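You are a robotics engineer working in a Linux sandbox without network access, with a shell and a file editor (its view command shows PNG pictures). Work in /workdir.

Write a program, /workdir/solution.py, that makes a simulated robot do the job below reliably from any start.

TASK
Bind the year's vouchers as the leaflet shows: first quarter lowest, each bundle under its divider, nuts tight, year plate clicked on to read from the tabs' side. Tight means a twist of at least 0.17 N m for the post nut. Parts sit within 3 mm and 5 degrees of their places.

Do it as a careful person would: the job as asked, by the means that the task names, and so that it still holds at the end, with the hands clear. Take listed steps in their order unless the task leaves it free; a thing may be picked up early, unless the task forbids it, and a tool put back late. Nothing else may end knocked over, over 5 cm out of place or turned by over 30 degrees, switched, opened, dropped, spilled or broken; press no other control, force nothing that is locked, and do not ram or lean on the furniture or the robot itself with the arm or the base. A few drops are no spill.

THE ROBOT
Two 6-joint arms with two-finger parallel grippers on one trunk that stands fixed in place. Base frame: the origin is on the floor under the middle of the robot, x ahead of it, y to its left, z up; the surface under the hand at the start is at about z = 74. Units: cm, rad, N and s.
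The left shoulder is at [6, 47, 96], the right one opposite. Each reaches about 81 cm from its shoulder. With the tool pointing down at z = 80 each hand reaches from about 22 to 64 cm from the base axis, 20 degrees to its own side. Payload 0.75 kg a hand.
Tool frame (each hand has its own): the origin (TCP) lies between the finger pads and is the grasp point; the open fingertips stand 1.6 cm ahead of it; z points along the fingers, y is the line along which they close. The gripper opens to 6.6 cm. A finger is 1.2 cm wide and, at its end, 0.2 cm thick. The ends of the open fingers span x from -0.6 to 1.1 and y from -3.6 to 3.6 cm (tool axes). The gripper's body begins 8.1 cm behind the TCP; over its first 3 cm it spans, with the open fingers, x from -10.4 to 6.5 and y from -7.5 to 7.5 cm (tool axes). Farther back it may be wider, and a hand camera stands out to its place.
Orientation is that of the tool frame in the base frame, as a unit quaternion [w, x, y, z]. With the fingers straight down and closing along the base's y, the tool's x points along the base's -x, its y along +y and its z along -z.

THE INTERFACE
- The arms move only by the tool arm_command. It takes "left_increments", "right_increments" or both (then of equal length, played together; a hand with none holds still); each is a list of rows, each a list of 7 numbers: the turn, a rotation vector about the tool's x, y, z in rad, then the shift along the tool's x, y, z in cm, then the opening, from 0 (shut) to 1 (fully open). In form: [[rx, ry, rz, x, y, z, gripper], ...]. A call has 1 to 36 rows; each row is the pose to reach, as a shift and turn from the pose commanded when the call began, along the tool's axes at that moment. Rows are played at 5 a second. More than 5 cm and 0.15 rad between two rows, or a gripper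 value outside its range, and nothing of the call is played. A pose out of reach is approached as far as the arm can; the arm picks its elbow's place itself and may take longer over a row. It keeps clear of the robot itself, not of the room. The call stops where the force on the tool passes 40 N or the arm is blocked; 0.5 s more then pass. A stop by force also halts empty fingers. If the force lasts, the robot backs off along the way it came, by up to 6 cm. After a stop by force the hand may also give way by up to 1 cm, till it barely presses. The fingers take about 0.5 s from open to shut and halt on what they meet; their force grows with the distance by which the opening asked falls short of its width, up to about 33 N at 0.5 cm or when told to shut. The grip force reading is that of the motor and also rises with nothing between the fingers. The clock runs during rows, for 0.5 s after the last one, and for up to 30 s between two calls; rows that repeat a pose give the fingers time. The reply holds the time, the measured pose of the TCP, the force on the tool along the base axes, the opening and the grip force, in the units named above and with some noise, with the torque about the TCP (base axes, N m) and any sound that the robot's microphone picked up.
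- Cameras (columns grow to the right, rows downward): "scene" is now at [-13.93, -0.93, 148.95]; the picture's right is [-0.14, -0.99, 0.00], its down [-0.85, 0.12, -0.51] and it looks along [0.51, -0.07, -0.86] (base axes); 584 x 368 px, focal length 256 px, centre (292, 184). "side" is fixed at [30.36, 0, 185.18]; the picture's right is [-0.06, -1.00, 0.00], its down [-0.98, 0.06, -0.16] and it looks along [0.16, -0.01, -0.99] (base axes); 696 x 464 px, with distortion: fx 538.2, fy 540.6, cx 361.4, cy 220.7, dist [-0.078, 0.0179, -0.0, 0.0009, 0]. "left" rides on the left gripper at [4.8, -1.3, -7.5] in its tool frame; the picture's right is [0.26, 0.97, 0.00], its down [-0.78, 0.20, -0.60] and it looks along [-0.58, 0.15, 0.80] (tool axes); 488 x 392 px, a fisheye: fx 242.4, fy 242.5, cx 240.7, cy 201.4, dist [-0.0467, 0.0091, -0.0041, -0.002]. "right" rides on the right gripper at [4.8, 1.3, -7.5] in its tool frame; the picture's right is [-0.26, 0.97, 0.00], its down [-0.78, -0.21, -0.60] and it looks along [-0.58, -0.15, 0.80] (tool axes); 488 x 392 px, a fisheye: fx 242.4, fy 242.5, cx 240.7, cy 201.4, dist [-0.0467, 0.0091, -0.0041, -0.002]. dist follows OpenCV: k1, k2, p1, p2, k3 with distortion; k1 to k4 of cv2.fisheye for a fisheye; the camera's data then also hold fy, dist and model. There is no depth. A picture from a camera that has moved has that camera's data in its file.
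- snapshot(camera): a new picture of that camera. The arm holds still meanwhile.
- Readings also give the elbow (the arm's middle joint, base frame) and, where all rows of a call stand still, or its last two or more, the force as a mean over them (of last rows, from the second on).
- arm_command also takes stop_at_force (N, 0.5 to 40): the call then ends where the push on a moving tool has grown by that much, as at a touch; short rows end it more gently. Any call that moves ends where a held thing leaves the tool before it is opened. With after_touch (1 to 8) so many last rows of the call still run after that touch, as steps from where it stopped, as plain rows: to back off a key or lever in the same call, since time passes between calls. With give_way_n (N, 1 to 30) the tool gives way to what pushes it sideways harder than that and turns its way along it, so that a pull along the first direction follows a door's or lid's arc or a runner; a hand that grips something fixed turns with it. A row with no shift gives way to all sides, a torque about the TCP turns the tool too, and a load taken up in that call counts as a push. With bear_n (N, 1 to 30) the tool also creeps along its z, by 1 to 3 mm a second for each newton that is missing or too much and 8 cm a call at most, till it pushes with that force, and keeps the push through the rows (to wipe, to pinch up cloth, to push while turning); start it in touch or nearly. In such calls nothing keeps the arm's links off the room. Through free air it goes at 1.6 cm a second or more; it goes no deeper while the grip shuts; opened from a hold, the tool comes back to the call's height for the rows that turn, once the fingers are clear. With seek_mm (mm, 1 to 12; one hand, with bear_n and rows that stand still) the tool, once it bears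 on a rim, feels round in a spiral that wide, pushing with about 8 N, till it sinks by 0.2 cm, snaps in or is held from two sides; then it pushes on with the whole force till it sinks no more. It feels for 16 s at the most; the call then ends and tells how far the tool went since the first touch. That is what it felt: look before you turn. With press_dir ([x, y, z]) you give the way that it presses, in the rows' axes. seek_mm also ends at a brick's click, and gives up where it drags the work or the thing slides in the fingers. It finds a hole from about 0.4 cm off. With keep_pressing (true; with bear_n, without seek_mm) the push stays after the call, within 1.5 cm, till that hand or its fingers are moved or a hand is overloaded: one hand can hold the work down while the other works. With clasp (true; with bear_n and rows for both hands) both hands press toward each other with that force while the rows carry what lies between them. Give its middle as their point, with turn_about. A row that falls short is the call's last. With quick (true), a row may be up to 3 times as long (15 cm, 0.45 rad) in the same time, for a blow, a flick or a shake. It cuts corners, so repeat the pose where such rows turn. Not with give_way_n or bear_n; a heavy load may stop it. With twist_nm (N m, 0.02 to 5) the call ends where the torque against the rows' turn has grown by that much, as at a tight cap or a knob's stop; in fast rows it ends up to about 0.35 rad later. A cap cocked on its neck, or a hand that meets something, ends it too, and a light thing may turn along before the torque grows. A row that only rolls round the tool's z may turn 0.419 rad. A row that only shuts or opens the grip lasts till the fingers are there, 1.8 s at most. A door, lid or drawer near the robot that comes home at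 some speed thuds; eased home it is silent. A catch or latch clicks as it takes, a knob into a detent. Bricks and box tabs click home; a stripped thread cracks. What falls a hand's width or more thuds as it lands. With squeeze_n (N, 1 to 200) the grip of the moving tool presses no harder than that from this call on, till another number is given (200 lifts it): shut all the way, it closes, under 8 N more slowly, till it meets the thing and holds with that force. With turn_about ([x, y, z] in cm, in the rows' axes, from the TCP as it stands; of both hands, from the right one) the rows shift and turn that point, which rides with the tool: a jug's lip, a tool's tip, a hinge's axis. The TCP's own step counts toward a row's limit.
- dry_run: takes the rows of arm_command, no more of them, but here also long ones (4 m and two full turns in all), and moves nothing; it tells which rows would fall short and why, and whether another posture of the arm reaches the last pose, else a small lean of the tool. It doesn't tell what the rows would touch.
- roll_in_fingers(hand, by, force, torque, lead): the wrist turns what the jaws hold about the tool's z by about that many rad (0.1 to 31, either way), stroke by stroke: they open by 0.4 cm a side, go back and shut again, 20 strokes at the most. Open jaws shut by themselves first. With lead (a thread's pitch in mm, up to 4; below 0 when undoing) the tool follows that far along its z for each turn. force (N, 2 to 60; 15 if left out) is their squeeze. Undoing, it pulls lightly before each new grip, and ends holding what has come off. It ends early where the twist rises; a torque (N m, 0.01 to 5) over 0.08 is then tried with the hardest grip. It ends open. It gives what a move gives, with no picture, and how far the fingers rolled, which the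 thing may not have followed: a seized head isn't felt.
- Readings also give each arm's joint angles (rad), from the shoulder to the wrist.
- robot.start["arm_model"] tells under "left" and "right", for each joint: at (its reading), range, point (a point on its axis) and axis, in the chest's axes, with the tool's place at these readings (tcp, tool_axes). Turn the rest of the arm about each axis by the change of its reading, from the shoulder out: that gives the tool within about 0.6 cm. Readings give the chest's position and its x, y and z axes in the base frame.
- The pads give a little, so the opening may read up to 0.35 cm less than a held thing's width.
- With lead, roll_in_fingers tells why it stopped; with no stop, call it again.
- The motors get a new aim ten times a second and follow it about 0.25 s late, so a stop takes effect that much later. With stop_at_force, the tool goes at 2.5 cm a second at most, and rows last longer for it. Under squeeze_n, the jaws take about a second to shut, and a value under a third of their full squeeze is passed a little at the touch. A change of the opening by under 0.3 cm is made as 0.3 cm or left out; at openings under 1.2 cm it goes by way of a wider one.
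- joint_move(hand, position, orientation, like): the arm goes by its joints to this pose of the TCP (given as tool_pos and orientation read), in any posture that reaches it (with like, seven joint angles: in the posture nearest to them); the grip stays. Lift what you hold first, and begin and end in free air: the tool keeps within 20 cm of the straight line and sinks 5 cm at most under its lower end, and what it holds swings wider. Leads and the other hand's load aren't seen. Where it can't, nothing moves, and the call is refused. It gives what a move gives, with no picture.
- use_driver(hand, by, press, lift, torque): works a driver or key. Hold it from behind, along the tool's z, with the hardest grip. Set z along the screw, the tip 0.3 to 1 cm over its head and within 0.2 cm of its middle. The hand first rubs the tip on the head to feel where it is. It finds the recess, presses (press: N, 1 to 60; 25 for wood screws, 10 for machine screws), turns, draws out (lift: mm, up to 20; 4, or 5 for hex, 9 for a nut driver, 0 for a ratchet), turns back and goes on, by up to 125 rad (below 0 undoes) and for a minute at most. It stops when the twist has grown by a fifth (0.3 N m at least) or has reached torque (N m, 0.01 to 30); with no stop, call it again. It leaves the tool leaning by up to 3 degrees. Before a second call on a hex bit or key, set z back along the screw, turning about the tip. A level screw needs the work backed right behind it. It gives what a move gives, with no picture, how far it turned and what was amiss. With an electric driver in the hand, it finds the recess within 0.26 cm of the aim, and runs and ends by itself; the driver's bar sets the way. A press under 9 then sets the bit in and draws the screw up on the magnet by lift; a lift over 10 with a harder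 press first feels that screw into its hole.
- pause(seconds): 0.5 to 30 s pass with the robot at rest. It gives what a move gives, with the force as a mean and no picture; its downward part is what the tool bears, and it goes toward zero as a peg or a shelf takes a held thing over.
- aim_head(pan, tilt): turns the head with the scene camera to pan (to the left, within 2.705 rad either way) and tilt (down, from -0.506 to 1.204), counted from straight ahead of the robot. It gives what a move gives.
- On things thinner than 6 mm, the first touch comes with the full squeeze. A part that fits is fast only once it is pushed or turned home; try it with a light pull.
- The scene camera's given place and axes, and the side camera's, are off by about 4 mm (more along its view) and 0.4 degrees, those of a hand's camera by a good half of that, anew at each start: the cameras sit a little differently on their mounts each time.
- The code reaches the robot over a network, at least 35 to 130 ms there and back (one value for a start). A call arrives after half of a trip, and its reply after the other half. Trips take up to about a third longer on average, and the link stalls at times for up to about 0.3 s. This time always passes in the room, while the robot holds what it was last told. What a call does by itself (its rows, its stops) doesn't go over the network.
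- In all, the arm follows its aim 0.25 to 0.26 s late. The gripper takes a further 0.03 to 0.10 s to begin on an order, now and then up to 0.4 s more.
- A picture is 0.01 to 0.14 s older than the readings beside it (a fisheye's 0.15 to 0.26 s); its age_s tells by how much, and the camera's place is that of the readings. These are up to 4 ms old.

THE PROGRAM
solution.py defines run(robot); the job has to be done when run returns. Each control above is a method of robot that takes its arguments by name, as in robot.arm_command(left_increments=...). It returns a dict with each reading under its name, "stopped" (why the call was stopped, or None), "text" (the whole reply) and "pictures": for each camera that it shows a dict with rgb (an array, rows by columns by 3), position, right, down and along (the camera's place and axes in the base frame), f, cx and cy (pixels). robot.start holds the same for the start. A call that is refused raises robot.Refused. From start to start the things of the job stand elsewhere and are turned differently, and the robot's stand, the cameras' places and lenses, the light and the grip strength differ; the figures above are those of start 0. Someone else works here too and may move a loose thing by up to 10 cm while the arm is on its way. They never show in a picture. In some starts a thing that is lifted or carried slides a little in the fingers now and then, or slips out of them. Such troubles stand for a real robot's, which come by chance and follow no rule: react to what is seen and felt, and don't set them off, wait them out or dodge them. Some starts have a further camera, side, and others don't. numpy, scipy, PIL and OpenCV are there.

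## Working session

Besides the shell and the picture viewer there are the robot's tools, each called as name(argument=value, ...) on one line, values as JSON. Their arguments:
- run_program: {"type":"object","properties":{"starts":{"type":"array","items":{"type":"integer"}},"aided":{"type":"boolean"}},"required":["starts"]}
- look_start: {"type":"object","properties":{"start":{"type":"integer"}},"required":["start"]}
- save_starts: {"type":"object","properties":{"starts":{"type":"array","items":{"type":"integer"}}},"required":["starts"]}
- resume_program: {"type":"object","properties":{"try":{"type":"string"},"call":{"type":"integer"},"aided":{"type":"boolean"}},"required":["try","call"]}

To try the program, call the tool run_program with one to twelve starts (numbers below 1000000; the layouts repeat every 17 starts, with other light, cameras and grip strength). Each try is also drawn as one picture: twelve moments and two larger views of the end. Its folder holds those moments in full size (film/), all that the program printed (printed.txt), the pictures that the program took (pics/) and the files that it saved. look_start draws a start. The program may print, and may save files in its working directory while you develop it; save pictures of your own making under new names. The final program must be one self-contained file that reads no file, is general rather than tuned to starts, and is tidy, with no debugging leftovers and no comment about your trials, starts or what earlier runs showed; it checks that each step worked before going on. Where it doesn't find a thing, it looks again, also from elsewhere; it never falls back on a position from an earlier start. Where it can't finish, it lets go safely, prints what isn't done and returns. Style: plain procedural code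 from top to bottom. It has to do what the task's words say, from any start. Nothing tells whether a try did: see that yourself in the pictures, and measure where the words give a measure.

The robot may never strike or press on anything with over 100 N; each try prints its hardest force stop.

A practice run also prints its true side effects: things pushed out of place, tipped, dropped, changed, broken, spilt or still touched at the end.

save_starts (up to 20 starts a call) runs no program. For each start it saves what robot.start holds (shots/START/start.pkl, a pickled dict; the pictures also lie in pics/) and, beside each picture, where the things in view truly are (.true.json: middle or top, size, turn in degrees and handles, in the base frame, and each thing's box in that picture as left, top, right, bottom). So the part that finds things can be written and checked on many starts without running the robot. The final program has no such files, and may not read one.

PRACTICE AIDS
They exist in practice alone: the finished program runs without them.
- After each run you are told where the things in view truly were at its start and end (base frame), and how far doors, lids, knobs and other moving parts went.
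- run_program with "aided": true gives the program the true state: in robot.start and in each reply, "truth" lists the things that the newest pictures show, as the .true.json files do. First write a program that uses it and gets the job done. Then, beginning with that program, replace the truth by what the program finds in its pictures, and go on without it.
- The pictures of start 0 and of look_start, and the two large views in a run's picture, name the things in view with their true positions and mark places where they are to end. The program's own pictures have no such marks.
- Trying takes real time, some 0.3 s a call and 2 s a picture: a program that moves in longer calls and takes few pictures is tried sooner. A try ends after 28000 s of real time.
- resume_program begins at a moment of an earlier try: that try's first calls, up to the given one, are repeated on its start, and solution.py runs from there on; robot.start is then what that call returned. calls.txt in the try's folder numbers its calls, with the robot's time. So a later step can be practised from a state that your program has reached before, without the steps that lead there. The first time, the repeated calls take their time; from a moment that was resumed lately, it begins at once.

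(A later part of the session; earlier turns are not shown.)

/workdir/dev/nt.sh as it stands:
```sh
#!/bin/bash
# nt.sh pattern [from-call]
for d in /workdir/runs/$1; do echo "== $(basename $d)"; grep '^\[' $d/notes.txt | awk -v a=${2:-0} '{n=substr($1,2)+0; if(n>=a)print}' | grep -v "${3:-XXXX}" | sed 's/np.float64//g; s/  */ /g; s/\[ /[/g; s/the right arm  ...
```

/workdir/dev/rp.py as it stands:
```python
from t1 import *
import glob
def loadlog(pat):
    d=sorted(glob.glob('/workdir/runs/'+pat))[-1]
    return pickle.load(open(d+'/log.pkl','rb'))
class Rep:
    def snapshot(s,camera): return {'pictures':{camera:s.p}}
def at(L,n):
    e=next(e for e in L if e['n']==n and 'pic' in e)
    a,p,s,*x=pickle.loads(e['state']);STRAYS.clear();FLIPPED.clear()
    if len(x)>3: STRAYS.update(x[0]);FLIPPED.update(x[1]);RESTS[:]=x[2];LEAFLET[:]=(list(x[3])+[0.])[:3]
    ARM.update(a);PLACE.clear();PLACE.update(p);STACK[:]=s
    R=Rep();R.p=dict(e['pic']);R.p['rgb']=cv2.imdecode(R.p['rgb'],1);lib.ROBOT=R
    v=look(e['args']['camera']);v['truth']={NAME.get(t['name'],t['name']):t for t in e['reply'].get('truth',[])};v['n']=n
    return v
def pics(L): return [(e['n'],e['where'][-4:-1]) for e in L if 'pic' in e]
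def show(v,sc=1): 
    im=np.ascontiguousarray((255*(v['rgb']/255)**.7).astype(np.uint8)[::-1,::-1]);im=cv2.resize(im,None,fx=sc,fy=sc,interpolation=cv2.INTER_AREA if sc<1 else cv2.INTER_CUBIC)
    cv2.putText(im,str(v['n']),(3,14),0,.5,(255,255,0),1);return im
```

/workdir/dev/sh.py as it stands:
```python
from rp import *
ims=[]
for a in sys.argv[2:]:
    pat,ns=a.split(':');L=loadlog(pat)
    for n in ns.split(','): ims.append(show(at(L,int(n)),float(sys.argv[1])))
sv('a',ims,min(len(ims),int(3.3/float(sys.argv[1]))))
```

run_program(starts=[102,103,104,106,107,109,110,112,113,114,117,118], aided=true)

```text
start 102: the program ran to its end; ended at 1973 s after 966 calls; force stops 0; side effects: none; picture: runs/037_start102/film.png
truly, at the start (base frame, cm): binder back middle [48.3, -9.2, 78.1], turned -88.0 degrees; red voucher bundle middle [42.3, -38.3, 74.5], turned 47.0 degrees; first quarter divider middle [42.8, 15.8, 75.3], turned 177.0 degrees; yellow voucher bundle middle [61.9, -5.7, 74.7], turned 169.0 degrees; second quarter divider middle [64.9, 11.0, 75.3], turned -178.0 degrees; green voucher bundle middle [62.1, -24.5, 74.5], turned 75.0 degrees; third quarter divider middle [42.2, 5.6, 75.3], turned 177.0 degrees; blue voucher bundle middle [34.0, -10.1, 74.6], turned -42.0 degrees; fourth quarter divider middle [43.4, 26.0, 75.3], turned 177.0 degrees; binder cover middle [64.7, 20.5, 75.6], turned -178.0 degrees; clamp bar middle [64.5, 27.7, 75.4], turned -178.0 degrees; post nut middle [60.9, -45.7, 74.6], turned -90.0 degrees; post nut middle [48.8, -24.0, 74.6], turned -176.0 degrees; year plate middle [66.4, -48.6, 74.4], turned 35.0 degrees; long card rest middle [42.7, 15.3, 74.6], turned -93.0 degrees; short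 card rest middle [64.8, 17.5, 74.6], turned -88.0 degrees
truly, at the end (base frame, cm): binder back middle [25.5, 2.5, 78.1], turned 104.0 degrees; red voucher bundle middle [25.5, 2.5, 75.0], turned 104.0 degrees; first quarter divider middle [26.0, 2.6, 75.7], turned 104.0 degrees; yellow voucher bundle middle [25.5, 2.4, 76.5], turned 104.0 degrees; second quarter divider middle [26.0, 2.7, 77.3], turned 104.0 degrees; green voucher bundle middle [25.5, 2.5, 77.8], turned 104.0 degrees; third quarter divider middle [26.0, 2.6, 78.4], turned 104.0 degrees; blue voucher bundle middle [25.6, 2.4, 79.2], turned 104.0 degrees; fourth quarter divider middle [26.1, 2.6, 79.9], turned 104.0 degrees; binder cover middle [25.6, 2.5, 80.5], turned 104.0 degrees; clamp bar middle [23.8, 2.1, 80.7], turned 104.0 degrees; post nut middle [22.9, 5.5, 81.6], turned -143.0 degrees; post nut middle [24.6, -1.3, 81.6], turned 135.0 degrees; year plate middle [26.8, 2.8, 80.9], turned 104.0 degrees; long card rest middle [42.7, 15.1, 74.6], turned -93.0 degrees
All layers and both nuts are on, and the plate has snapped on.
The first nut took a twist of 0.27 N m.
The second nut took a twist of 0.27 N m.

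start 103: the program ran to its end; ended at 1658 s after 835 calls; force stops 0; side effects: none; picture: runs/037_start103/film.png
truly, at the start (base frame, cm): binder back middle [37.2, 4.8, 78.1], turned -146.0 degrees; red voucher bundle middle [35.2, -26.0, 74.5], turned 87.0 degrees; first quarter divider middle [38.6, 32.5, 75.3], turned -157.0 degrees; yellow voucher bundle middle [48.0, -10.0, 74.7], turned -3.0 degrees; second quarter divider middle [65.0, 25.5, 75.3], turned 180.0 degrees; green voucher bundle middle [77.1, -34.5, 74.5], turned 114.0 degrees; third quarter divider middle [42.5, 23.1, 75.3], turned -157.0 degrees; blue voucher bundle middle [63.2, -10.1, 74.6], turned 52.0 degrees; fourth quarter divider middle [34.7, 42.0, 75.3], turned -157.0 degrees; binder cover middle [65.0, 35.0, 75.6], turned 180.0 degrees; clamp bar middle [65.0, 42.2, 75.4], turned 180.0 degrees; post nut middle [60.1, -24.2, 74.6], turned -31.0 degrees; post nut middle [30.9, -6.1, 74.6], turned -160.0 degrees; year plate middle [60.1, 8.0, 74.4], turned 133.0 degrees; long card rest middle [38.8, 32.0, 74.6], turned -67.0 degrees; short card rest middle [65.0, 32.0, 74.6], turned -90.0 degrees
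truly, at the end (base frame, cm): binder back middle [27.2, 4.4, 78.1], turned 88.0 degrees; red voucher bundle middle [27.1, 4.3, 75.0], turned 88.0 degrees; first quarter divider middle [27.7, 4.3, 75.7], turned 88.0 degrees; yellow voucher bundle middle [27.1, 4.3, 76.5], turned 88.0 degrees; second quarter divider middle [27.7, 4.3, 77.2], turned 88.0 degrees; green voucher bundle middle [27.2, 4.3, 77.8], turned 88.0 degrees; third quarter divider middle [27.7, 4.4, 78.4], turned 89.0 degrees; blue voucher bundle middle [27.1, 4.4, 79.2], turned 88.0 degrees; fourth quarter divider middle [27.7, 4.4, 79.9], turned 88.0 degrees; binder cover middle [27.3, 4.4, 80.5], turned 88.0 degrees; clamp bar middle [25.3, 4.5, 80.7], turned 88.0 degrees; post nut middle [25.5, 7.9, 81.5], turned -156.0 degrees; post nut middle [25.3, 0.9, 81.6], turned 51.0 degrees; year plate middle [28.6, 4.3, 80.9], turned 89.0 degrees; long card rest middle [38.8, 32.0, 74.6], turned -67.0 degrees; short card rest middle [65.0, 32.0, 74.6], turned -90.0 degrees
All layers and both nuts are on, and the plate has snapped on.
The first nut took a twist of 0.27 N m.
The second nut took a twist of 0.27 N m.

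start 104: the program ran to its end; ended at 1741 s after 835 calls; force stops 0; side effects: none; picture: runs/037_start104/film.png
truly, at the start (base frame, cm): binder back middle [43.3, 7.8, 78.1], turned 46.0 degrees; red voucher bundle middle [40.1, -32.7, 74.5], turned -159.0 degrees; first quarter divider middle [42.5, 36.2, 75.3], turned 178.0 degrees; yellow voucher bundle middle [44.1, -8.9, 74.7], turned -24.0 degrees; second quarter divider middle [65.0, 24.5, 75.3], turned 179.0 degrees; green voucher bundle middle [60.8, -3.3, 74.5], turned 17.0 degrees; third quarter divider middle [42.2, 26.0, 75.3], turned 178.0 degrees; blue voucher bundle middle [63.4, 8.1, 74.6], turned 169.0 degrees; fourth quarter divider middle [42.8, 46.4, 75.3], turned 178.0 degrees; binder cover middle [65.2, 34.0, 75.6], turned 179.0 degrees; clamp bar middle [65.3, 41.2, 75.4], turned 179.0 degrees; post nut middle [68.3, -21.7, 74.6], turned -167.0 degrees; post nut middle [45.3, -20.8, 74.6], turned 55.0 degrees; year plate middle [60.8, -35.7, 74.4], turned -126.0 degrees; long card rest middle [42.5, 35.6, 74.6], turned -92.0 degrees; short card rest middle [65.1, 31.0, 74.6], turned -91.0 degrees
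truly, at the end (base frame, cm): binder back middle [28.2, -2.4, 78.1], turned 87.0 degrees; red voucher bundle middle [28.3, -2.5, 75.0], turned 87.0 degrees; first quarter divider middle [28.8, -2.5, 75.7], turned 87.0 degrees; yellow voucher bundle middle [28.3, -2.5, 76.5], turned 88.0 degrees; second quarter divider middle [28.8, -2.5, 77.3], turned 87.0 degrees; green voucher bundle middle [28.3, -2.5, 77.8], turned 87.0 degrees; third quarter divider middle [28.8, -2.4, 78.4], turned 88.0 degrees; blue voucher bundle middle [28.2, -2.4, 79.2], turned 88.0 degrees; fourth quarter divider middle [28.8, -2.6, 79.9], turned 86.0 degrees; binder cover middle [28.3, -2.3, 80.5], turned 88.0 degrees; clamp bar middle [26.4, -2.3, 80.6], turned 87.0 degrees; post nut middle [26.6, 1.1, 81.5], turned 45.0 degrees; post nut middle [26.3, -5.8, 81.6], turned -23.0 degrees; year plate middle [29.6, -2.4, 80.9], turned 88.0 degrees; long card rest middle [42.5, 35.6, 74.6], turned -92.0 degrees; short card rest middle [65.1, 31.0, 74.6], turned -91.0 degrees
All layers and both nuts are on, and the plate has snapped on.
The first nut took a twist of 0.27 N m.
The second nut took a twist of 0.27 N m.

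start 106: the program ran to its end; ended at 1916 s after 977 calls; force stops 0; side effects: none; picture: runs/037_start106/film.png
truly, at the start (base frame, cm): binder back middle [47.3, 11.1, 78.1], turned 4.0 degrees; red voucher bundle middle [37.3, -32.3, 74.5], turned -127.0 degrees; first quarter divider middle [41.1, 35.1, 75.3], turned -177.0 degrees; yellow voucher bundle middle [42.1, -4.9, 74.7], turned -1.0 degrees; second quarter divider middle [66.9, 27.6, 75.3], turned 170.0 degrees; green voucher bundle middle [66.4, 9.9, 74.5], turned 88.0 degrees; third quarter divider middle [41.6, 24.9, 75.3], turned -177.0 degrees; blue voucher bundle middle [45.7, -16.9, 74.6], turned 4.0 degrees; fourth quarter divider middle [40.6, 45.2, 75.3], turned -177.0 degrees; binder cover middle [68.5, 37.0, 75.6], turned 170.0 degrees; clamp bar middle [69.8, 44.0, 75.4], turned 170.0 degrees; post nut middle [60.2, 0.4, 74.6], turned 12.0 degrees; post nut middle [68.0, -28.7, 74.6], turned 20.0 degrees; year plate middle [53.5, -42.2, 74.4], turned 106.0 degrees; long card rest middle [41.1, 34.5, 74.6], turned -87.0 degrees
truly, at the end (base frame, cm): binder back middle [26.6, -1.9, 78.1], turned 85.0 degrees; red voucher bundle middle [26.5, -1.9, 75.0], turned 85.0 degrees; first quarter divider middle [27.2, -1.9, 75.7], turned 86.0 degrees; yellow voucher bundle middle [26.6, -1.8, 76.5], turned 85.0 degrees; second quarter divider middle [27.1, -1.9, 77.3], turned 86.0 degrees; green voucher bundle middle [26.6, -1.8, 77.8], turned 85.0 degrees; third quarter divider middle [27.2, -1.9, 78.4], turned 86.0 degrees; blue voucher bundle middle [26.6, -1.9, 79.2], turned 85.0 degrees; fourth quarter divider middle [27.2, -1.9, 79.9], turned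 85.0 degrees; binder cover middle [26.7, -1.8, 80.5], turned 85.0 degrees; clamp bar middle [24.8, -1.7, 80.7], turned 85.0 degrees; post nut middle [25.1, 1.8, 81.5], turned 93.0 degrees; post nut middle [24.5, -5.2, 81.6], turned -17.0 degrees; year plate middle [28.0, -1.9, 80.9], turned 85.0 degrees; long card rest middle [41.1, 34.5, 74.6], turned -87.0 degrees
All layers and both nuts are on, and the plate has snapped on.
The first nut took a twist of 0.27 N m.
The second nut took a twist of 0.27 N m.

start 107: the program ran to its end; ended at 1943 s after 947 calls; force stops 0; side effects: none; picture: runs/037_start107/film.png
truly, at the start (base frame, cm): binder back middle [44.0, -2.8, 78.1], turned 162.0 degrees; red voucher bundle middle [44.5, -41.1, 74.5], turned 171.0 degrees; first quarter divider middle [41.5, 23.6, 75.3], turned 170.0 degrees; yellow voucher bundle middle [47.1, -21.8, 74.7], turned -20.0 degrees; second quarter divider middle [64.5, 15.0, 75.3], turned -177.0 degrees; green voucher bundle middle [64.9, -42.2, 74.5], turned -140.0 degrees; third quarter divider middle [39.7, 13.6, 75.3], turned 170.0 degrees; blue voucher bundle middle [62.1, -9.6, 74.6], turned 110.0 degrees; fourth quarter divider middle [43.3, 33.6, 75.3], turned 170.0 degrees; binder cover middle [64.0, 24.5, 75.6], turned -177.0 degrees; clamp bar middle [63.6, 31.7, 75.4], turned -177.0 degrees; post nut middle [59.3, -21.0, 74.6], turned 61.0 degrees; post nut middle [68.8, -22.1, 74.6], turned 107.0 degrees; year plate middle [76.4, -33.5, 74.4], turned -21.0 degrees; long card rest middle [41.4, 23.1, 74.6], turned -100.0 degrees; short card rest middle [64.1, 21.5, 74.6], turned -87.0 degrees
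truly, at the end (base frame, cm): binder back middle [28.8, -1.5, 78.1], turned 84.0 degrees; red voucher bundle middle [28.8, -1.5, 75.0], turned 84.0 degrees; first quarter divider middle [29.4, -1.5, 75.7], turned 84.0 degrees; yellow voucher bundle middle [28.8, -1.6, 76.5], turned 84.0 degrees; second quarter divider middle [29.4, -1.6, 77.2], turned 84.0 degrees; green voucher bundle middle [28.8, -1.6, 77.8], turned 84.0 degrees; third quarter divider middle [29.3, -1.6, 78.4], turned 84.0 degrees; blue voucher bundle middle [28.8, -1.4, 79.2], turned 84.0 degrees; fourth quarter divider middle [29.3, -1.5, 79.9], turned 84.0 degrees; binder cover middle [28.8, -1.6, 80.5], turned 84.0 degrees; clamp bar middle [27.0, -1.3, 80.6], turned 84.0 degrees; post nut middle [26.6, -4.8, 81.6], turned -28.0 degrees; post nut middle [27.4, 2.2, 81.5], turned -120.0 degrees; year plate middle [30.1, -1.7, 80.9], turned 84.0 degrees; long card rest middle [41.4, 23.1, 74.6], turned -100.0 degrees
All layers and both nuts are on, and the plate has snapped on.
The first nut took a twist of 0.27 N m.
The second nut took a twist of 0.27 N m.

start 109: the program ran to its end; ended at 1933 s after 920 calls; force stops 0; side effects: none; picture: runs/037_start109/film.png
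truly, at the start (base frame, cm): binder back middle [37.5, -3.2, 78.1], turned 69.0 degrees; red voucher bundle middle [35.4, -37.4, 74.5], turned -153.0 degrees; first quarter divider middle [45.1, 28.3, 75.3], turned 165.0 degrees; yellow voucher bundle middle [58.6, 3.4, 74.7], turned 163.0 degrees; second quarter divider middle [64.9, 19.2, 75.3], turned 169.0 degrees; green voucher bundle middle [55.7, -16.7, 74.5], turned -179.0 degrees; third quarter divider middle [42.5, 18.5, 75.3], turned 165.0 degrees; blue voucher bundle middle [43.3, -25.0, 74.6], turned -8.0 degrees; fourth quarter divider middle [47.7, 38.2, 75.3], turned 165.0 degrees; binder cover middle [66.7, 28.5, 75.6], turned 169.0 degrees; clamp bar middle [68.0, 35.6, 75.4], turned 169.0 degrees; post nut middle [27.8, -5.2, 74.6], turned -117.0 degrees; post nut middle [55.8, -28.3, 74.6], turned -10.0 degrees; year plate middle [60.3, -9.5, 74.4], turned 79.0 degrees; long card rest middle [45.0, 27.8, 74.6], turned -105.0 degrees; short card rest middle [66.1, 25.6, 74.6], turned -101.0 degrees
truly, at the end (base frame, cm): binder back middle [28.9, -1.4, 78.1], turned 85.0 degrees; red voucher bundle middle [28.9, -1.4, 75.0], turned 85.0 degrees; first quarter divider middle [29.5, -1.6, 75.7], turned 85.0 degrees; yellow voucher bundle middle [28.9, -1.5, 76.5], turned 85.0 degrees; second quarter divider middle [29.5, -1.5, 77.2], turned 85.0 degrees; green voucher bundle middle [28.9, -1.4, 77.8], turned 85.0 degrees; third quarter divider middle [29.5, -1.5, 78.4], turned 86.0 degrees; blue voucher bundle middle [29.0, -1.4, 79.2], turned 86.0 degrees; fourth quarter divider middle [29.5, -1.5, 79.9], turned 85.0 degrees; binder cover middle [28.9, -1.4, 80.5], turned 85.0 degrees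; clamp bar middle [27.2, -1.3, 80.6], turned 85.0 degrees; post nut middle [27.4, 2.2, 81.5], turned 17.0 degrees; post nut middle [26.8, -4.7, 81.6], turned -118.0 degrees; year plate middle [30.2, -1.5, 80.9], turned 85.0 degrees; long card rest middle [45.0, 27.8, 74.6], turned -105.0 degrees
All layers and both nuts are on, and the plate has snapped on.
The first nut took a twist of 0.27 N m.
The second nut took a twist of 0.27 N m.

start 110: the program ran to its end; ended at 3684 s after 1737 calls; force stops 0; side effects: none; picture: runs/037_start110/film.png
truly, at the start (base frame, cm): binder back middle [33.0, 8.8, 78.1], turned 22.0 degrees; red voucher bundle middle [37.8, -35.3, 74.5], turned 57.0 degrees; first quarter divider middle [40.5, 35.0, 75.3], turned -166.0 degrees; yellow voucher bundle middle [60.3, 4.0, 74.7], turned 33.0 degrees; second quarter divider middle [64.6, 19.4, 75.3], turned 172.0 degrees; green voucher bundle middle [57.2, -16.0, 74.5], turned 12.0 degrees; third quarter divider middle [42.9, 25.1, 75.3], turned -166.0 degrees; blue voucher bundle middle [39.5, -1.4, 74.6], turned -180.0 degrees; fourth quarter divider middle [38.1, 44.9, 75.3], turned -166.0 degrees; binder cover middle [65.9, 28.8, 75.6], turned 172.0 degrees; clamp bar middle [66.8, 35.9, 75.4], turned 172.0 degrees; post nut middle [38.1, -10.4, 74.6], turned -142.0 degrees; post nut middle [49.9, -26.6, 74.6], turned 106.0 degrees; year plate middle [53.9, -38.0, 74.4], turned 113.0 degrees; long card rest middle [40.6, 34.5, 74.6], turned -76.0 degrees; short card rest middle [65.5, 25.8, 74.6], turned -98.0 degrees
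truly, at the end (base frame, cm): binder back middle [26.3, -2.4, 78.1], turned 89.0 degrees; red voucher bundle middle [26.2, -2.4, 75.0], turned 89.0 degrees; first quarter divider middle [26.8, -2.5, 75.7], turned 89.0 degrees; yellow voucher bundle middle [26.4, -2.4, 76.5], turned 89.0 degrees; second quarter divider middle [26.8, -2.5, 77.3], turned 89.0 degrees; green voucher bundle middle [26.3, -2.5, 77.9], turned 89.0 degrees; third quarter divider middle [26.8, -2.5, 78.5], turned 89.0 degrees; blue voucher bundle middle [26.3, -2.5, 79.2], turned 89.0 degrees; fourth quarter divider middle [26.8, -2.4, 80.0], turned 90.0 degrees; binder cover middle [26.3, -2.4, 80.5], turned 90.0 degrees; clamp bar middle [24.5, -2.4, 80.7], turned 90.0 degrees; post nut middle [24.3, -5.5, 82.4], turned -85.0 degrees; post nut middle [49.9, -26.6, 74.6], turned 106.0 degrees; year plate middle [53.9, -38.0, 74.4], turned 113.0 degrees; long card rest middle [40.6, 34.5, 74.6], turned -76.0 degrees
Stopped: the first nut is nowhere to be seen. Not done: first nut, second nut, plate.

start 112: the program ran to its end; ended at 1673 s after 844 calls; force stops 0; side effects: none; picture: runs/037_start112/film.png
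truly, at the start (base frame, cm): binder back middle [41.8, 14.1, 78.1], turned -15.0 degrees; red voucher bundle middle [28.5, -15.8, 74.5], turned 30.0 degrees; first quarter divider middle [37.8, 37.2, 75.3], turned 172.0 degrees; yellow voucher bundle middle [56.3, 27.8, 74.7], turned -177.0 degrees; second quarter divider middle [71.2, 40.0, 75.3], turned -148.0 degrees; green voucher bundle middle [60.5, -3.2, 74.5], turned -153.0 degrees; third quarter divider middle [36.4, 27.1, 75.3], turned 172.0 degrees; blue voucher bundle middle [58.5, 12.2, 74.6], turned 49.0 degrees; fourth quarter divider middle [39.3, 47.3, 75.3], turned 172.0 degrees; binder cover middle [66.1, 48.0, 75.6], turned -148.0 degrees; clamp bar middle [62.3, 54.1, 75.4], turned -148.0 degrees; post nut middle [43.0, -5.9, 74.6], turned -67.0 degrees; post nut middle [50.3, -20.1, 74.6], turned -20.0 degrees; year plate middle [44.6, -0.3, 74.4], turned -25.0 degrees; long card rest middle [37.8, 36.7, 74.6], turned -98.0 degrees
truly, at the end (base frame, cm): binder back middle [27.7, 1.7, 78.1], turned 86.0 degrees; red voucher bundle middle [27.8, 1.7, 75.0], turned 86.0 degrees; first quarter divider middle [28.2, 1.7, 75.7], turned 86.0 degrees; yellow voucher bundle middle [27.8, 1.6, 76.5], turned 86.0 degrees; second quarter divider middle [28.2, 1.6, 77.3], turned 86.0 degrees; green voucher bundle middle [27.7, 1.7, 77.8], turned 86.0 degrees; third quarter divider middle [28.2, 1.7, 78.4], turned 86.0 degrees; blue voucher bundle middle [27.7, 1.7, 79.2], turned 86.0 degrees; fourth quarter divider middle [28.3, 1.7, 79.9], turned 86.0 degrees; binder cover middle [27.7, 1.8, 80.5], turned 86.0 degrees; clamp bar middle [25.9, 1.9, 80.7], turned -94.0 degrees; post nut middle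 [25.7, -1.7, 81.6], turned -164.0 degrees; post nut middle [26.1, 5.3, 81.6], turned -103.0 degrees; year plate middle [29.0, 1.7, 80.9], turned 86.0 degrees; long card rest middle [37.8, 36.7, 74.6], turned -98.0 degrees; short card rest middle [67.8, 45.4, 74.6], turned -58.0 degrees
All layers and both nuts are on, and the plate has snapped on.
The first nut took a twist of 0.27 N m.
The second nut took a twist of 0.27 N m.

start 113: the program ran to its end; ended at 1627 s after 807 calls; force stops 0; side effects: none; picture: runs/037_start113/film.png
truly, at the start (base frame, cm): binder back middle [37.6, -2.1, 78.1], turned 103.0 degrees; red voucher bundle middle [42.5, -45.1, 74.5], turned 1.0 degrees; first quarter divider middle [40.5, 25.2, 75.3], turned -177.0 degrees; yellow voucher bundle middle [66.5, -25.0, 74.7], turned 169.0 degrees; second quarter divider middle [68.6, 17.5, 75.3], turned 175.0 degrees; green voucher bundle middle [56.7, -1.7, 74.5], turned 172.0 degrees; third quarter divider middle [40.9, 15.0, 75.3], turned -177.0 degrees; blue voucher bundle middle [38.5, -16.9, 74.6], turned -6.0 degrees; fourth quarter divider middle [40.0, 35.4, 75.3], turned -177.0 degrees; binder cover middle [69.4, 26.9, 75.6], turned 175.0 degrees; clamp bar middle [70.0, 34.1, 75.4], turned 175.0 degrees; post nut middle [65.1, -39.2, 74.6], turned 97.0 degrees; post nut middle [39.7, -32.0, 74.6], turned 34.0 degrees; year plate middle [55.5, -13.6, 74.4], turned 120.0 degrees; long card rest middle [40.5, 24.7, 74.6], turned -87.0 degrees
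truly, at the end (base frame, cm): binder back middle [29.3, -1.3, 78.1], turned 89.0 degrees; red voucher bundle middle [29.2, -1.4, 75.0], turned 89.0 degrees; first quarter divider middle [29.8, -1.4, 75.7], turned 88.0 degrees; yellow voucher bundle middle [29.3, -1.4, 76.5], turned 88.0 degrees; second quarter divider middle [29.9, -1.4, 77.3], turned 89.0 degrees; green voucher bundle middle [29.3, -1.3, 77.8], turned 89.0 degrees; third quarter divider middle [29.9, -1.3, 78.4], turned 90.0 degrees; blue voucher bundle middle [29.3, -1.3, 79.2], turned 89.0 degrees; fourth quarter divider middle [29.9, -1.3, 79.9], turned 89.0 degrees; binder cover middle [29.3, -1.3, 80.5], turned 89.0 degrees; clamp bar middle [27.5, -1.3, 80.7], turned 89.0 degrees; post nut middle [27.5, 2.2, 81.5], turned -30.0 degrees; post nut middle [27.4, -4.8, 81.6], turned -89.0 degrees; year plate middle [30.6, -1.3, 80.9], turned 89.0 degrees; long card rest middle [40.5, 24.7, 74.6], turned -87.0 degrees
All layers and both nuts are on, and the plate has snapped on.
The first nut took a twist of 0.27 N m.
The second nut took a twist of 0.27 N m.

start 114: the program ran to its end; ended at 1821 s after 894 calls; force stops 0; side effects: none; picture: runs/037_start114/film.png
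truly, at the start (base frame, cm): binder back middle [44.1, 18.7, 78.1], turned 8.0 degrees; red voucher bundle middle [32.1, -12.9, 74.5], turned 86.0 degrees; first quarter divider middle [42.8, 41.6, 75.3], turned 174.0 degrees; yellow voucher bundle middle [46.6, 1.2, 74.7], turned 15.0 degrees; second quarter divider middle [64.1, 37.0, 75.3], turned -179.0 degrees; green voucher bundle middle [65.3, 7.6, 74.5], turned -131.0 degrees; third quarter divider middle [41.7, 31.5, 75.3], turned 174.0 degrees; blue voucher bundle middle [44.7, -12.2, 74.6], turned 9.0 degrees; fourth quarter divider middle [44.0, 51.8, 75.3], turned 174.0 degrees; binder cover middle [63.9, 46.4, 75.6], turned -179.0 degrees; clamp bar middle [63.8, 53.6, 75.4], turned -179.0 degrees; post nut middle [67.5, -27.8, 74.6], turned 51.0 degrees; post nut middle [51.1, -27.0, 74.6], turned -47.0 degrees; year plate middle [64.0, -11.5, 74.4], turned -138.0 degrees; long card rest middle [42.8, 41.1, 74.6], turned -96.0 degrees; short card rest middle [64.0, 43.4, 74.6], turned -89.0 degrees
truly, at the end (base frame, cm): binder back middle [27.8, 4.4, 78.1], turned 82.0 degrees; red voucher bundle middle [27.9, 4.5, 75.0], turned 82.0 degrees; first quarter divider middle [28.3, 4.4, 75.7], turned 82.0 degrees; yellow voucher bundle middle [27.8, 4.4, 76.5], turned 82.0 degrees; second quarter divider middle [28.4, 4.4, 77.2], turned 82.0 degrees; green voucher bundle middle [27.9, 4.4, 77.8], turned 82.0 degrees; third quarter divider middle [28.4, 4.2, 78.4], turned 82.0 degrees; blue voucher bundle middle [27.9, 4.3, 79.2], turned 82.0 degrees; fourth quarter divider middle [28.4, 4.4, 79.9], turned 82.0 degrees; binder cover middle [27.8, 4.5, 80.5], turned 82.0 degrees; clamp bar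 middle [26.1, 4.6, 80.6], turned 82.0 degrees; post nut middle [25.5, 1.2, 81.6], turned -60.0 degrees; post nut middle [26.5, 8.1, 81.5], turned 72.0 degrees; year plate middle [29.1, 4.3, 80.9], turned 82.0 degrees; long card rest middle [42.8, 41.1, 74.6], turned -96.0 degrees; short card rest middle [64.0, 43.4, 74.6], turned -89.0 degrees
All layers and both nuts are on, and the plate has snapped on.
The first nut took a twist of 0.27 N m.
The second nut took a twist of 0.24 N m.

start 117: the program ran to its end; ended at 1879 s after 936 calls; force stops 0; side effects: none; picture: runs/037_start117/film.png
truly, at the start (base frame, cm): binder back middle [42.2, -3.4, 78.1], turned -44.0 degrees; red voucher bundle middle [43.3, -27.2, 74.5], turned -3.0 degrees; first quarter divider middle [43.6, 28.5, 75.3], turned 163.0 degrees; yellow voucher bundle middle [68.2, -16.0, 74.7], turned 64.0 degrees; second quarter divider middle [65.2, 30.2, 75.3], turned -177.0 degrees; green voucher bundle middle [66.0, 6.5, 74.5], turned -145.0 degrees; third quarter divider middle [40.5, 18.7, 75.3], turned 163.0 degrees; blue voucher bundle middle [48.7, -16.6, 74.6], turned -1.0 degrees; fourth quarter divider middle [46.6, 38.2, 75.3], turned 163.0 degrees; binder cover middle [64.8, 39.7, 75.6], turned -177.0 degrees; clamp bar middle [64.4, 46.9, 75.4], turned -177.0 degrees; post nut middle [31.6, -7.1, 74.6], turned -102.0 degrees; post nut middle [57.2, -42.1, 74.6], turned 31.0 degrees; year plate middle [70.2, -31.1, 74.4], turned 102.0 degrees; long card rest middle [43.4, 27.9, 74.6], turned -107.0 degrees
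truly, at the end (base frame, cm): binder back middle [26.2, 5.2, 78.1], turned 88.0 degrees; red voucher bundle middle [26.1, 5.1, 75.0], turned 88.0 degrees; first quarter divider middle [26.8, 5.1, 75.7], turned 88.0 degrees; yellow voucher bundle middle [26.1, 5.2, 76.5], turned 87.0 degrees; second quarter divider middle [26.7, 5.1, 77.2], turned 88.0 degrees; green voucher bundle middle [26.1, 5.2, 77.8], turned 88.0 degrees; third quarter divider middle [26.7, 5.2, 78.4], turned 89.0 degrees; blue voucher bundle middle [26.2, 5.2, 79.2], turned 89.0 degrees; fourth quarter divider middle [26.7, 5.2, 79.9], turned 88.0 degrees; binder cover middle [26.1, 5.2, 80.5], turned 88.0 degrees; clamp bar middle [24.4, 5.3, 80.7], turned 87.0 degrees; post nut middle [24.2, 1.8, 81.6], turned 146.0 degrees; post nut middle [24.5, 8.8, 81.5], turned -39.0 degrees; year plate middle [27.4, 5.1, 80.9], turned 88.0 degrees; long card rest middle [43.4, 27.9, 74.6], turned -107.0 degrees; short card rest middle [64.9, 36.7, 74.6], turned -87.0 degrees
All layers and both nuts are on, and the plate has snapped on.
The first nut took a twist of 0.24 N m.
The second nut took a twist of 0.27 N m.

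start 118: the program ran to its end; ended at 1708 s after 840 calls; force stops 0; side effects: none; picture: runs/037_start118/film.png
truly, at the start (base frame, cm): binder back middle [40.4, -8.9, 78.1], turned 163.0 degrees; red voucher bundle middle [35.3, -43.3, 74.5], turned -86.0 degrees; first quarter divider middle [39.8, 22.4, 75.3], turned 171.0 degrees; yellow voucher bundle middle [49.6, -22.9, 74.7], turned -144.0 degrees; second quarter divider middle [67.4, 18.9, 75.3], turned -176.0 degrees; green voucher bundle middle [65.7, -17.8, 74.5], turned -49.0 degrees; third quarter divider middle [38.2, 12.3, 75.3], turned 171.0 degrees; blue voucher bundle middle [58.3, -2.3, 74.6], turned -178.0 degrees; fourth quarter divider middle [41.5, 32.5, 75.3], turned 171.0 degrees; binder cover middle [66.7, 28.3, 75.6], turned -176.0 degrees; clamp bar middle [66.1, 35.5, 75.4], turned -176.0 degrees; post nut middle [50.1, -45.9, 74.6], turned 61.0 degrees; post nut middle [28.1, -13.7, 74.6], turned 127.0 degrees; year plate middle [54.3, -34.5, 74.4], turned -98.0 degrees; long card rest middle [39.8, 21.8, 74.6], turned -99.0 degrees
truly, at the end (base frame, cm): binder back middle [28.3, -2.5, 78.1], turned 89.0 degrees; red voucher bundle middle [28.3, -2.6, 75.0], turned 89.0 degrees; first quarter divider middle [28.9, -2.5, 75.7], turned 89.0 degrees; yellow voucher bundle middle [28.4, -2.4, 76.5], turned 90.0 degrees; second quarter divider middle [28.9, -2.5, 77.2], turned 90.0 degrees; green voucher bundle middle [28.4, -2.4, 77.8], turned 89.0 degrees; third quarter divider middle [28.8, -2.4, 78.4], turned 90.0 degrees; blue voucher bundle middle [28.4, -2.4, 79.2], turned 90.0 degrees; fourth quarter divider middle [28.8, -2.6, 79.9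], turned 90.0 degrees; binder cover middle [28.4, -2.4, 80.5], turned 90.0 degrees; clamp bar middle [26.6, -2.5, 80.7], turned 90.0 degrees; post nut middle [26.6, 1.0, 81.6], turned -21.0 degrees; post nut middle [26.5, -6.0, 81.6], turned -37.0 degrees; year plate middle [29.7, -2.4, 80.9], turned 90.0 degrees; long card rest middle [39.8, 21.8, 74.6], turned -99.0 degrees
All layers and both nuts are on, and the plate has snapped on.
The first nut took a twist of 0.27 N m.
The second nut took a twist of 0.27 N m.
```

```bash
cd /workdir/dev; ./nt.sh '037*' 0 'hover\|pegs\| in \|grip \|fast\|slow\|seated\|DONE\|CHECK\|down \[\|take .* True\|torque grew\|press \|plate \[\|seek\|put_down\|twist' | grep -v start110 | awk '/^==/{s=$2} {print}' | cut -c1-130 | head -110
```

```text
== 037_start102
[56] locate back [48.17 -8.86 74.39 -87.59 0. ] ([48.3, -9.2, 78.1], -88.0, 0)
[77] locate back [47.48 -9.52 74.39 -87.42 0. ] ([47.6, -9.9, 78.1], -88.0, 0)
[178] drag left yellow bundle [-9.99 -3.24] [52.71 -7.11 75.55 174.44 0. ]
[300] locate yellow divider [41.56 16.41 75.41 176.56 0. ] ([41.9, 16.5, 75.3], 176.0, 0)
[857] RECOVER the second nut is not seen on its post
[966] END t=2886 cpu=35
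== 037_start103
[219] drag right green bundle [-14.27 -4.64] [63.95 -38.27 75.05 121.83 0. ]
[835] END t=2429 cpu=29
== 037_start104
[132] home 0.13 [2. -1.4 6.6]
[430] locate bar [64.68 41.58 75.97 -0.59 0. ] ([65.3, 41.2, 75.4], 179.0, 0)
[806] RECOVER the plate is not seen on the stud
[835] END t=2526 cpu=29
== 037_start106
[212] drag left green bundle [-8.56 2.78] [58.96 12.92 75.09 100.67 0. ]
[454] locate bar [70.42 44.19 75.43 -9.9 0. ] ([69.8, 44.0, 75.4], 170.0, 0)
[552] locate first nut [41.19 -5.03 75.3 -0. 0. ] None
[939] take left plate lean 0.45 off -0.4 False 6.55 [54.11 -42.16 74.9 105.97 0. ]
[977] END t=2615 cpu=35
== 037_start107
[138] home 0.309 [-1.5 3.1 5.7]
[139] home 0.31 [-1.9 3.9 10.6]
[140] home 0.309 [0.1 1.1 10.5]
[144] RECOVER the red divider is not seen on the stack
[306] RECOVER the green divider has left the fingers
[322] home 0.043 [0.8 3. 5.7]
[342] drag right blue bundle [-8.49 6.17] [56.33 -5. 75.38 110.76 0. ]
[462] locate cover [62.72 23.38 75.63 177.35 0. ] ([62.7, 22.7, 75.6], 177.0, 0)
[502] take left bar lean 0.00 off 0.4 False 6.6 [63.66 32.33 75.68 -176.95 0. ]
[697] take right second nut lean 0.45 off 0.3 False 6.6 [68.35 -27.82 75.3 0. 0. ]
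[947] END t=2892 cpu=35
== 037_start109
[166] home 0.324 [-3.2 5.9 5.8]
[167] home 0.324 [-3.1 5. 8.9]
[168] home 0.316 [0.6 0.5 11.6]
[172] RECOVER the red divider is not seen on the stack
[248] take right green bundle lean 0.00 off -0.4 False 6.59 [46.94 -14.4 74.95 179.86 0. ]
[462] locate bar [67.77 35.84 75.63 -10.51 0. ] ([68.0, 35.6, 75.4], 169.0, 0)
[840] take left plate lean 0.00 off -0.4 False 6.59 [60.02 -9.37 74.9 79.34 0. ]
[920] END t=2997 cpu=34
[227] locate yellow divider [59.69 13.82 75.04 156.28 15.71] ([60.0, 13.8, 75.0], 156.0, 16)
[253] locate yellow divider [59.25 14.19 75.01 152.59 16.66] ([59.6, 14.1, 75.1], 152.0, 17)
[282] locate yellow divider [59.09 14.15 75.02 149.38 16.47] ([59.5, 14.1, 75.1], 149.0, 16)
[309] locate yellow divider [58.75 14.21 75.02 147.82 15.9 ] ([59.1, 14.2, 75.0], 147.0, 16)
[615] locate bar [66.48 36.62 75.6 -6.9 0. ] ([66.8, 35.9, 75.4], 172.0, 0)
[663] home 0.674 [0.4 -1. 7.4]
[664] home 0.671 [-0.4 3. 10.9]
[665] home 0.01 [0. 3.2 11.5]
[699] RECOVER the first nut is not seen on its post
[797] locate TROUBLE the first nut is nowhere to be seen
[889] locate TROUBLE the first nut is nowhere to be seen
[889] RECOVER the first nut is nowhere to be seen
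[987] locate TROUBLE the first nut is nowhere to be seen
[1079] locate TROUBLE the first nut is nowhere to be seen
[1079] RECOVER the first nut is nowhere to be seen
[1091] RECOVER the first nut is not seen on its post
[1200] locate TROUBLE the first nut is nowhere to be seen
[1304] locate TROUBLE the first nut is nowhere to be seen
[1304] RECOVER the first nut is nowhere to be seen
[1414] locate TROUBLE the first nut is nowhere to be seen
[1518] locate TROUBLE the first nut is nowhere to be seen
[1518] RECOVER the first nut is nowhere to be seen
[1628] locate TROUBLE the first nut is nowhere to be seen
[1732] locate TROUBLE the first nut is nowhere to be seen
[1732] RECOVER the first nut is nowhere to be seen
[1732] Traceback (most recent call last):
[1737] END t=3289 cpu=60
== 037_start112
[313] drag left blue bundle [-2.65 3.64] [55.33 16.28 75.29 49.71 0. ]
[407] take left bar lean 0.00 off -0.4 False 6.6 [61.4 55.51 75.91 -146.53 0. ]
[791] take left plate lean 0.00 off 0.0 False 6.6 [45.12 0.7 74.89 -23.36 0. ]
[844] END t=2393 cpu=30
== 037_start113
[435] home 0.557 [0.2 -0.8 7.2]
[436] home 0.556 [-1.2 2.8 12.3]
[437] home 0.158 [-0.7 0.9 13.6]
[807] END t=2807 cpu=28
== 037_start114
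[213] drag left green bundle [-7.94 10.92] [57.01 17.64 75.07 -128.5 0. ]
[271] locate green divider [40.91 28.59 75.4 165.71 0. ] ([41.4, 29.2, 75.3], 166.0, 0)
[327] locate blue bundle [43.62 -13.02 75.27 9.02 0. ] ([44.0, -12.9, 74.6], 9.0, 0)
[439] home 0.097 [0.6 0.7 6.3]
[894] END t=2938 cpu=36
== 037_start117
[59] locate back [34.71 0.99 74.4 -158.61 0. ] ([34.8, 1.2, 78.1], -158.0, 0)
[257] locate yellow divider [58.24 20.34 74.13 159.37 0. ] ([58.5, 21.1, 74.1], 160.0, 0)
[296] drag left green bundle [-12.84 4.17] [53.86 10.32 75.05 -143.13 0. ]
[315] missed 0.753 6.6
[318] take left green bundle lean 0.30 off -0.4 False 6.6 [53.82 10.25 75.04 -142.95 0. ]
[516] take right first nut lean 0.00 off 0.0 False 6.6 [34.43 -12.46 75.29 -0. 0. ]
[521] take right first nut lean 0.00 off 0.0 False 6.6 [36.44 -15.7 75.3 -0. 0. ]
[936] END t=2816 cpu=38
== 037_start118
[212] drag right green bundle [-7.13 -2.32] [59.34 -21. 75.04 -49.3 0. ]
[787] take left plate lean 0.00 off -0.0 False 6.6 [54.52 -34.97 74.89 -98.28 0. ]
[840] END t=2703 cpu=33
```

```bash
cd /workdir/dev && ./nt.sh '037_start110' 660 | awk '{n=substr($1,2)+0; if(n<1100)print}' | cut -c1-170; cat > /tmp/a.py <<'E'
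import sys;sys.path.insert(0,'/workdir/dev')
from rp import *
L=loadlog('037_start110')
for e in L:
    if 680<=e['n']<=712 or 1080<=e['n']<=1100:
        r=e['reply']
        print(e['n'],e['call'][:5],e['where'][-3:],r.get('right_tool_pos'),r.get('right_force'),r.get('right_finger_gap'),[(x['centre'],x['yaw'],x['tilt']) for x in r.get('truth',[]) if 'nut' in x['name'] and x['centre'][0]<35 or 'back' in x['name']] if 'pic' in e else '')
E
python3 /tmp/a.py | cut -c1-200
```

```text
== 037_start110
[663] home 0.674 [0.4 -1. 7.4]
[664] home 0.671 [-0.4 3. 10.9]
[665] home 0.01 [0. 3.2 11.5]
[669] seated bar [0. 0. 0.14 0.01 -0.08 0.32]
[669] DONE bar ([24.5, -2.3, 80.7], 90.0, 0) ([26.3, -2.4, 78.1], 90.0, 0)
[669] CHECKPOINT bar t=1279
[682] take right first nut lean 0.00 off 0.0 True 2.35 [38.02 -10.04 75.29 -0. 0. ]
[686] pegs first nut 0 [0.85 0.85 1. 1. ] [0.21 -1.13 0.72 0.32]
[692] hover 0.007 0.021 0.087
[694] in 0.024 0.007 [-0.4 0.7 2.4] 0.444
[699] RECOVER the first nut is not seen on its post
[797] locate TROUBLE the first nut is nowhere to be seen
[889] locate TROUBLE the first nut is nowhere to be seen
[889] RECOVER the first nut is nowhere to be seen
[987] locate TROUBLE the first nut is nowhere to be seen
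[1079] locate TROUBLE the first nut is nowhere to be seen
[1079] RECOVER the first nut is nowhere to be seen
[1091] RECOVER the first nut is not seen on its post
680 arm_c ['glide', 'follow', 'play'] [38.13, -10.69, 77.05] [0.5, 0.0, 1.3] 4.35 
681 arm_c ['glide', 'follow', 'play'] [38.1, -10.7, 76.3] [0.0, 1.1, 1.4] 4.35 
682 arm_c ['take', 'set_grip', 'play'] [38.0, -10.7, 76.18] [-0.4, -0.1, 5.1] 2.35 
683 arm_c ['rise', 'follow', 'play'] [37.61, -11.24, 86.28] [0.4, 0.4, -2.8] 2.35 
684 arm_c ['rise', 'follow', 'play'] [37.65, -11.17, 87.81] [0.3, 0.7, -2.6] 2.35 
685 arm_c ['travel', 'follow', 'play'] [27.93, -3.03, 88.35] [1.8, 2.1, 0.5] 2.35 
686 snaps ['thread', 'aim_at_pegs', 'look'] None None None [([26.3, -2.4, 78.1], 90.0, 0), ([27.8, -2.4, 86.7], -120.0, 2)]
687 arm_c ['aim_at_pegs', 'follow', 'play'] [24.4, -6.54, 86.16] [3.5, 4.8, -1.1] 2.35 
688 arm_c ['settle', 'follow', 'play'] [24.62, -6.03, 86.04] [0.7, 0.2, 2.0] 2.35 
689 arm_c ['aim_at_pegs', 'settle', 'play'] [24.43, -6.39, 85.03] [-0.5, 0.9, 1.5] 2.35 
690 arm_c ['aim_at_pegs', 'settle', 'play'] [24.61, -6.58, 84.89] [0.6, 0.1, 1.1] 2.35 
691 arm_c ['aim_at_pegs', 'settle', 'play'] [24.59, -6.4, 84.81] [0.5, 0.2, 1.8] 2.35 
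692 snaps ['thread', 'aim_at_pegs', 'look'] None None None [([26.3, -2.4, 78.1], 90.0, 0), ([24.5, -5.8, 83.2], -119.0, 1)]
693 arm_c ['goes_over_posts', 'follow', 'play'] [24.63, -6.51, 84.08] [-0.4, 0.7, 2.4] 2.35 
694 snaps ['thread', 'goes_over_posts', 'look'] None None None [([26.3, -2.4, 78.1], 90.0, 0), ([24.5, -5.9, 82.4], -119.0, 1)]
695 arm_c ['grip_nut', 'set_grip', 'play'] [24.66, -6.54, 84.05] [-0.7, -1.3, 1.5] 4.64 
696 arm_c ['grip_nut', 'follow', 'play'] [24.43, -7.03, 84.36] [0.0, -0.3, -2.2] 4.64 
697 arm_c ['grip_nut', 'follow', 'play'] [24.39, -7.1, 85.81] [0.2, 0.4, -3.7] 4.64 
698 arm_c ['grip_nut', 'spin', 'play'] [24.47, -6.93, 86.18] [0.2, -0.7, -1.8] 4.64 
699 snaps ['run_down', 'grip_nut', 'look'] None None None [([26.3, -2.4, 78.1], 89.0, 0), ([24.3, -5.5, 82.4], -85.0, 42)]
700 arm_c ['free_hands', 'set_grip', 'play'] [24.48, -6.91, 86.21] [-0.8, -1.3, -1.7] 4.64 
701 arm_c ['free_hands', 'set_grip', 'play'] [24.53, -6.81, 86.24] [1.7, 3.6, -0.7] 6.44 
702 arm_c ['rise', 'follow', 'play'] [24.45, -7.07, 87.51] [0.3, -0.1, -2.6] 6.44 
703 arm_c ['look_at_binder', 'set_grip', 'play'] [24.46, -7.05, 87.55] [-0.1, 0.4, -2.7] 6.44 
704 arm_c ['travel', 'follow', 'play'] [25.04, -1.33, 95.99] [-2.1, -5.6, -2.0] 6.44 
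705 arm_c ['travel', 'follow', 'play'] [25.0, -1.34, 96.04] [-1.8, -5.5, -1.0] 6.44 
706 snaps ['recover', 'look_at_binder', 'look'] None None None [([26.3, -2.4, 78.1], 89.0, 0), ([24.3, -5.5, 82.4], -85.0, 42)]
707 arm_c ['look_for', 'set_grip', 'play'] [24.98, -1.34, 96.07] [-1.4, -4.2, -1.2] 6.44 
708 arm_c ['travel', 'follow', 'play'] [37.14, -11.7, 88.92] [5.0, 4.6, -0.7] 6.44 
709 snaps ['locate', 'look_for', 'look'] None None None [([26.3, -2.4, 78.1], 89.0, 0), ([24.3, -5.5, 82.4], -85.0, 42)]
710 arm_c ['look_for', 'set_grip', 'play'] [37.13, -11.71, 88.93] [3.1, 3.3, -0.6] 6.44 
711 arm_c ['travel', 'follow', 'play'] [44.74, -15.99, 90.74] [-4.2, -3.9, -0.9] 6.44 
712 snaps ['locate', 'look_for', 'look'] None None None [([26.3, -2.4, 78.1], 89.0, 0), ([24.3, -5.5, 82.4], -85.0, 42)]
1080 arm_c ['free_hands', 'set_grip', 'play'] [30.43, -46.85, 96.36] [1.1, 0.1, 0.0] 6.44 
1081 arm_c ['free_hands', 'set_grip', 'play'] [30.42, -46.85, 96.37] [1.2, 0.0, -0.1] 6.44 
1082 arm_c ['travel', 'follow', 'play'] [30.42, -46.84, 96.37] [0.1, -0.4, 0.1] 6.44 
1083 arm_c ['look_at_binder', 'set_grip', 'play'] [30.42, -46.84, 96.38] [1.1, 0.4, 0.4] 6.44 
1084 arm_c ['travel', 'follow', 'play'] [24.6, -0.49, 94.97] [-2.8, -6.4, -1.5] 6.44 
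1085 arm_c ['travel', 'follow', 'play'] [24.59, -0.48, 94.98] [-2.2, -5.9, -1.5] 6.44 
1086 snaps ['recover', 'look_at_binder', 'look'] None None None [([26.3, -2.4, 78.1], 89.0, 0), ([24.3, -5.5, 82.4], -85.0, 42)]
1087 arm_c ['hand_over', 'set_grip', 'play'] [24.6, -0.46, 94.99] [-1.8, -5.4, -1.6] 6.44 
1088 arm_c ['travel', 'follow', 'play'] [23.62, -8.06, 88.29] [2.2, 5.8, -1.6] 6.44 
1089 arm_c ['grip_nut', 'set_grip', 'play'] [23.66, -8.1, 88.28] [0.7, 3.4, -2.4] 4.57 
1090 arm_c ['grip_nut', 'spin', 'play'] [23.71, -8.09, 88.33] [1.9, 1.8, 0.0] 4.57 
1091 snaps ['run_down', 'grip_nut', 'look'] None None None [([26.3, -2.4, 78.1], 89.0, 0), ([24.3, -5.5, 82.4], -85.0, 42)]
1092 arm_c ['free_hands', 'set_grip', 'play'] [23.71, -8.09, 88.34] [-0.1, 3.3, -1.1] 4.57 
1093 arm_c ['free_hands', 'set_grip', 'play'] [23.8, -8.14, 88.36] [-0.2, -0.4, -1.4] 6.38 
1094 arm_c ['look_at_binder', 'set_grip', 'play'] [23.81, -8.13, 88.38] [0.1, 0.2, -0.6] 6.38 
1095 arm_c ['travel', 'follow', 'play'] [24.95, -1.46, 95.61] [-1.3, -3.7, -0.5] 6.38 
1096 arm_c ['travel', 'follow', 'play'] [24.94, -1.41, 95.64] [-2.1, -5.4, -1.6] 6.38 
1097 snaps ['recover', 'look_at_binder', 'look'] None None None [([26.3, -2.4, 78.1], 89.0, 0), ([24.3, -5.5, 82.4], -85.0, 42)]
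1098 arm_c ['look_for', 'set_grip', 'play'] [24.94, -1.39, 95.65] [-0.6, -3.1, -1.4] 6.38 
1099 arm_c ['travel', 'follow', 'play'] [23.83, -8.2, 89.27] [3.0, 5.3, -1.5] 6.38 
1100 snaps ['locate', 'look_for', 'look'] None None None [([26.3, -2.4, 78.1], 89.0, 0), ([24.3, -5.5, 82.4], -85.0, 42)]
```

```bash
cd /workdir/dev && python3 sh.py 1.1 037_start110:694,699,706 && for s in 102 103 104 106 107 109 112 113 114 117 118; do ./nt.sh "037_start$s" | awk '/take .* nut .* True/{t=1} /DONE/{t=0} t&&/\] in /{printf "%s(%s) ", $NF,$(NF-1)} t&&/\] grip /&&!g{g=1; printf "-> %s %s %s | ", $5,$6,$7} /take /{g=0}'; echo; done
```

```text
-0.017(5.5]) 0.116(6.6]) 0.369(1.5]) -> 0.02 -0.06 0.68] | -0.09(6.9]) 0.004(8.4]) 0.31(0.6]) -> 0.02 0.02 0.66] | 
0.454(]) -> -0.03 -0.02 0.6 | 0.107(1.8]) 0.48(]) -> -0.07 0.02 0.51] | 
0.465(1.4]) -> -0.03 -0.07 0.58] | 0.298(0.9]) 0.497(1.3]) -> -0.04 -0.06 0.51] | 
-0.165(9.5]) 0.258(2.4]) 0.632(2.5]) -> -0.03 -0.07 0.67] | 0.405(0.8]) -> -0.12 -0.09 0.64] | 
0.575(1.9]) -> -0.09 0.07 0.6 | 0.278(1.8]) 0.625(2.6]) -> -0.04 0.07 0.56] | 
0.381(1.5]) -> -0.05 -0.04 0.66] | 0.257(1.3]) 0.535(5.8]) -> 0.06 0.01 0.65] | 
0.066(4.4]) 0.542(1.4]) -> 0.02 -0.12 0.63] | 0.197(]) 0.658(0.7]) -> -0.02 -0.04 0.55] | 
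0.517(2.1]) -> -0.01 -0.05 0.68] | 0.393(0.9]) -> -0.01 -0.03 0.62] | 
0.568(1.9]) -> -0.02 -0.1 0.54] | 0.472(2.8]) -> 0.01 -0.02 0.62] | 
0.433(2.2]) -> 0.05 -0.06 0.69] | 0.294(0.9]) 0.621(1.1]) -> 0.02 0.08 0.58] | 
0.518(1.6]) -> -0.04 -0.09 0.64] | 0.401(1.6]) -> -0.06 -0.03 0.54] | 
```

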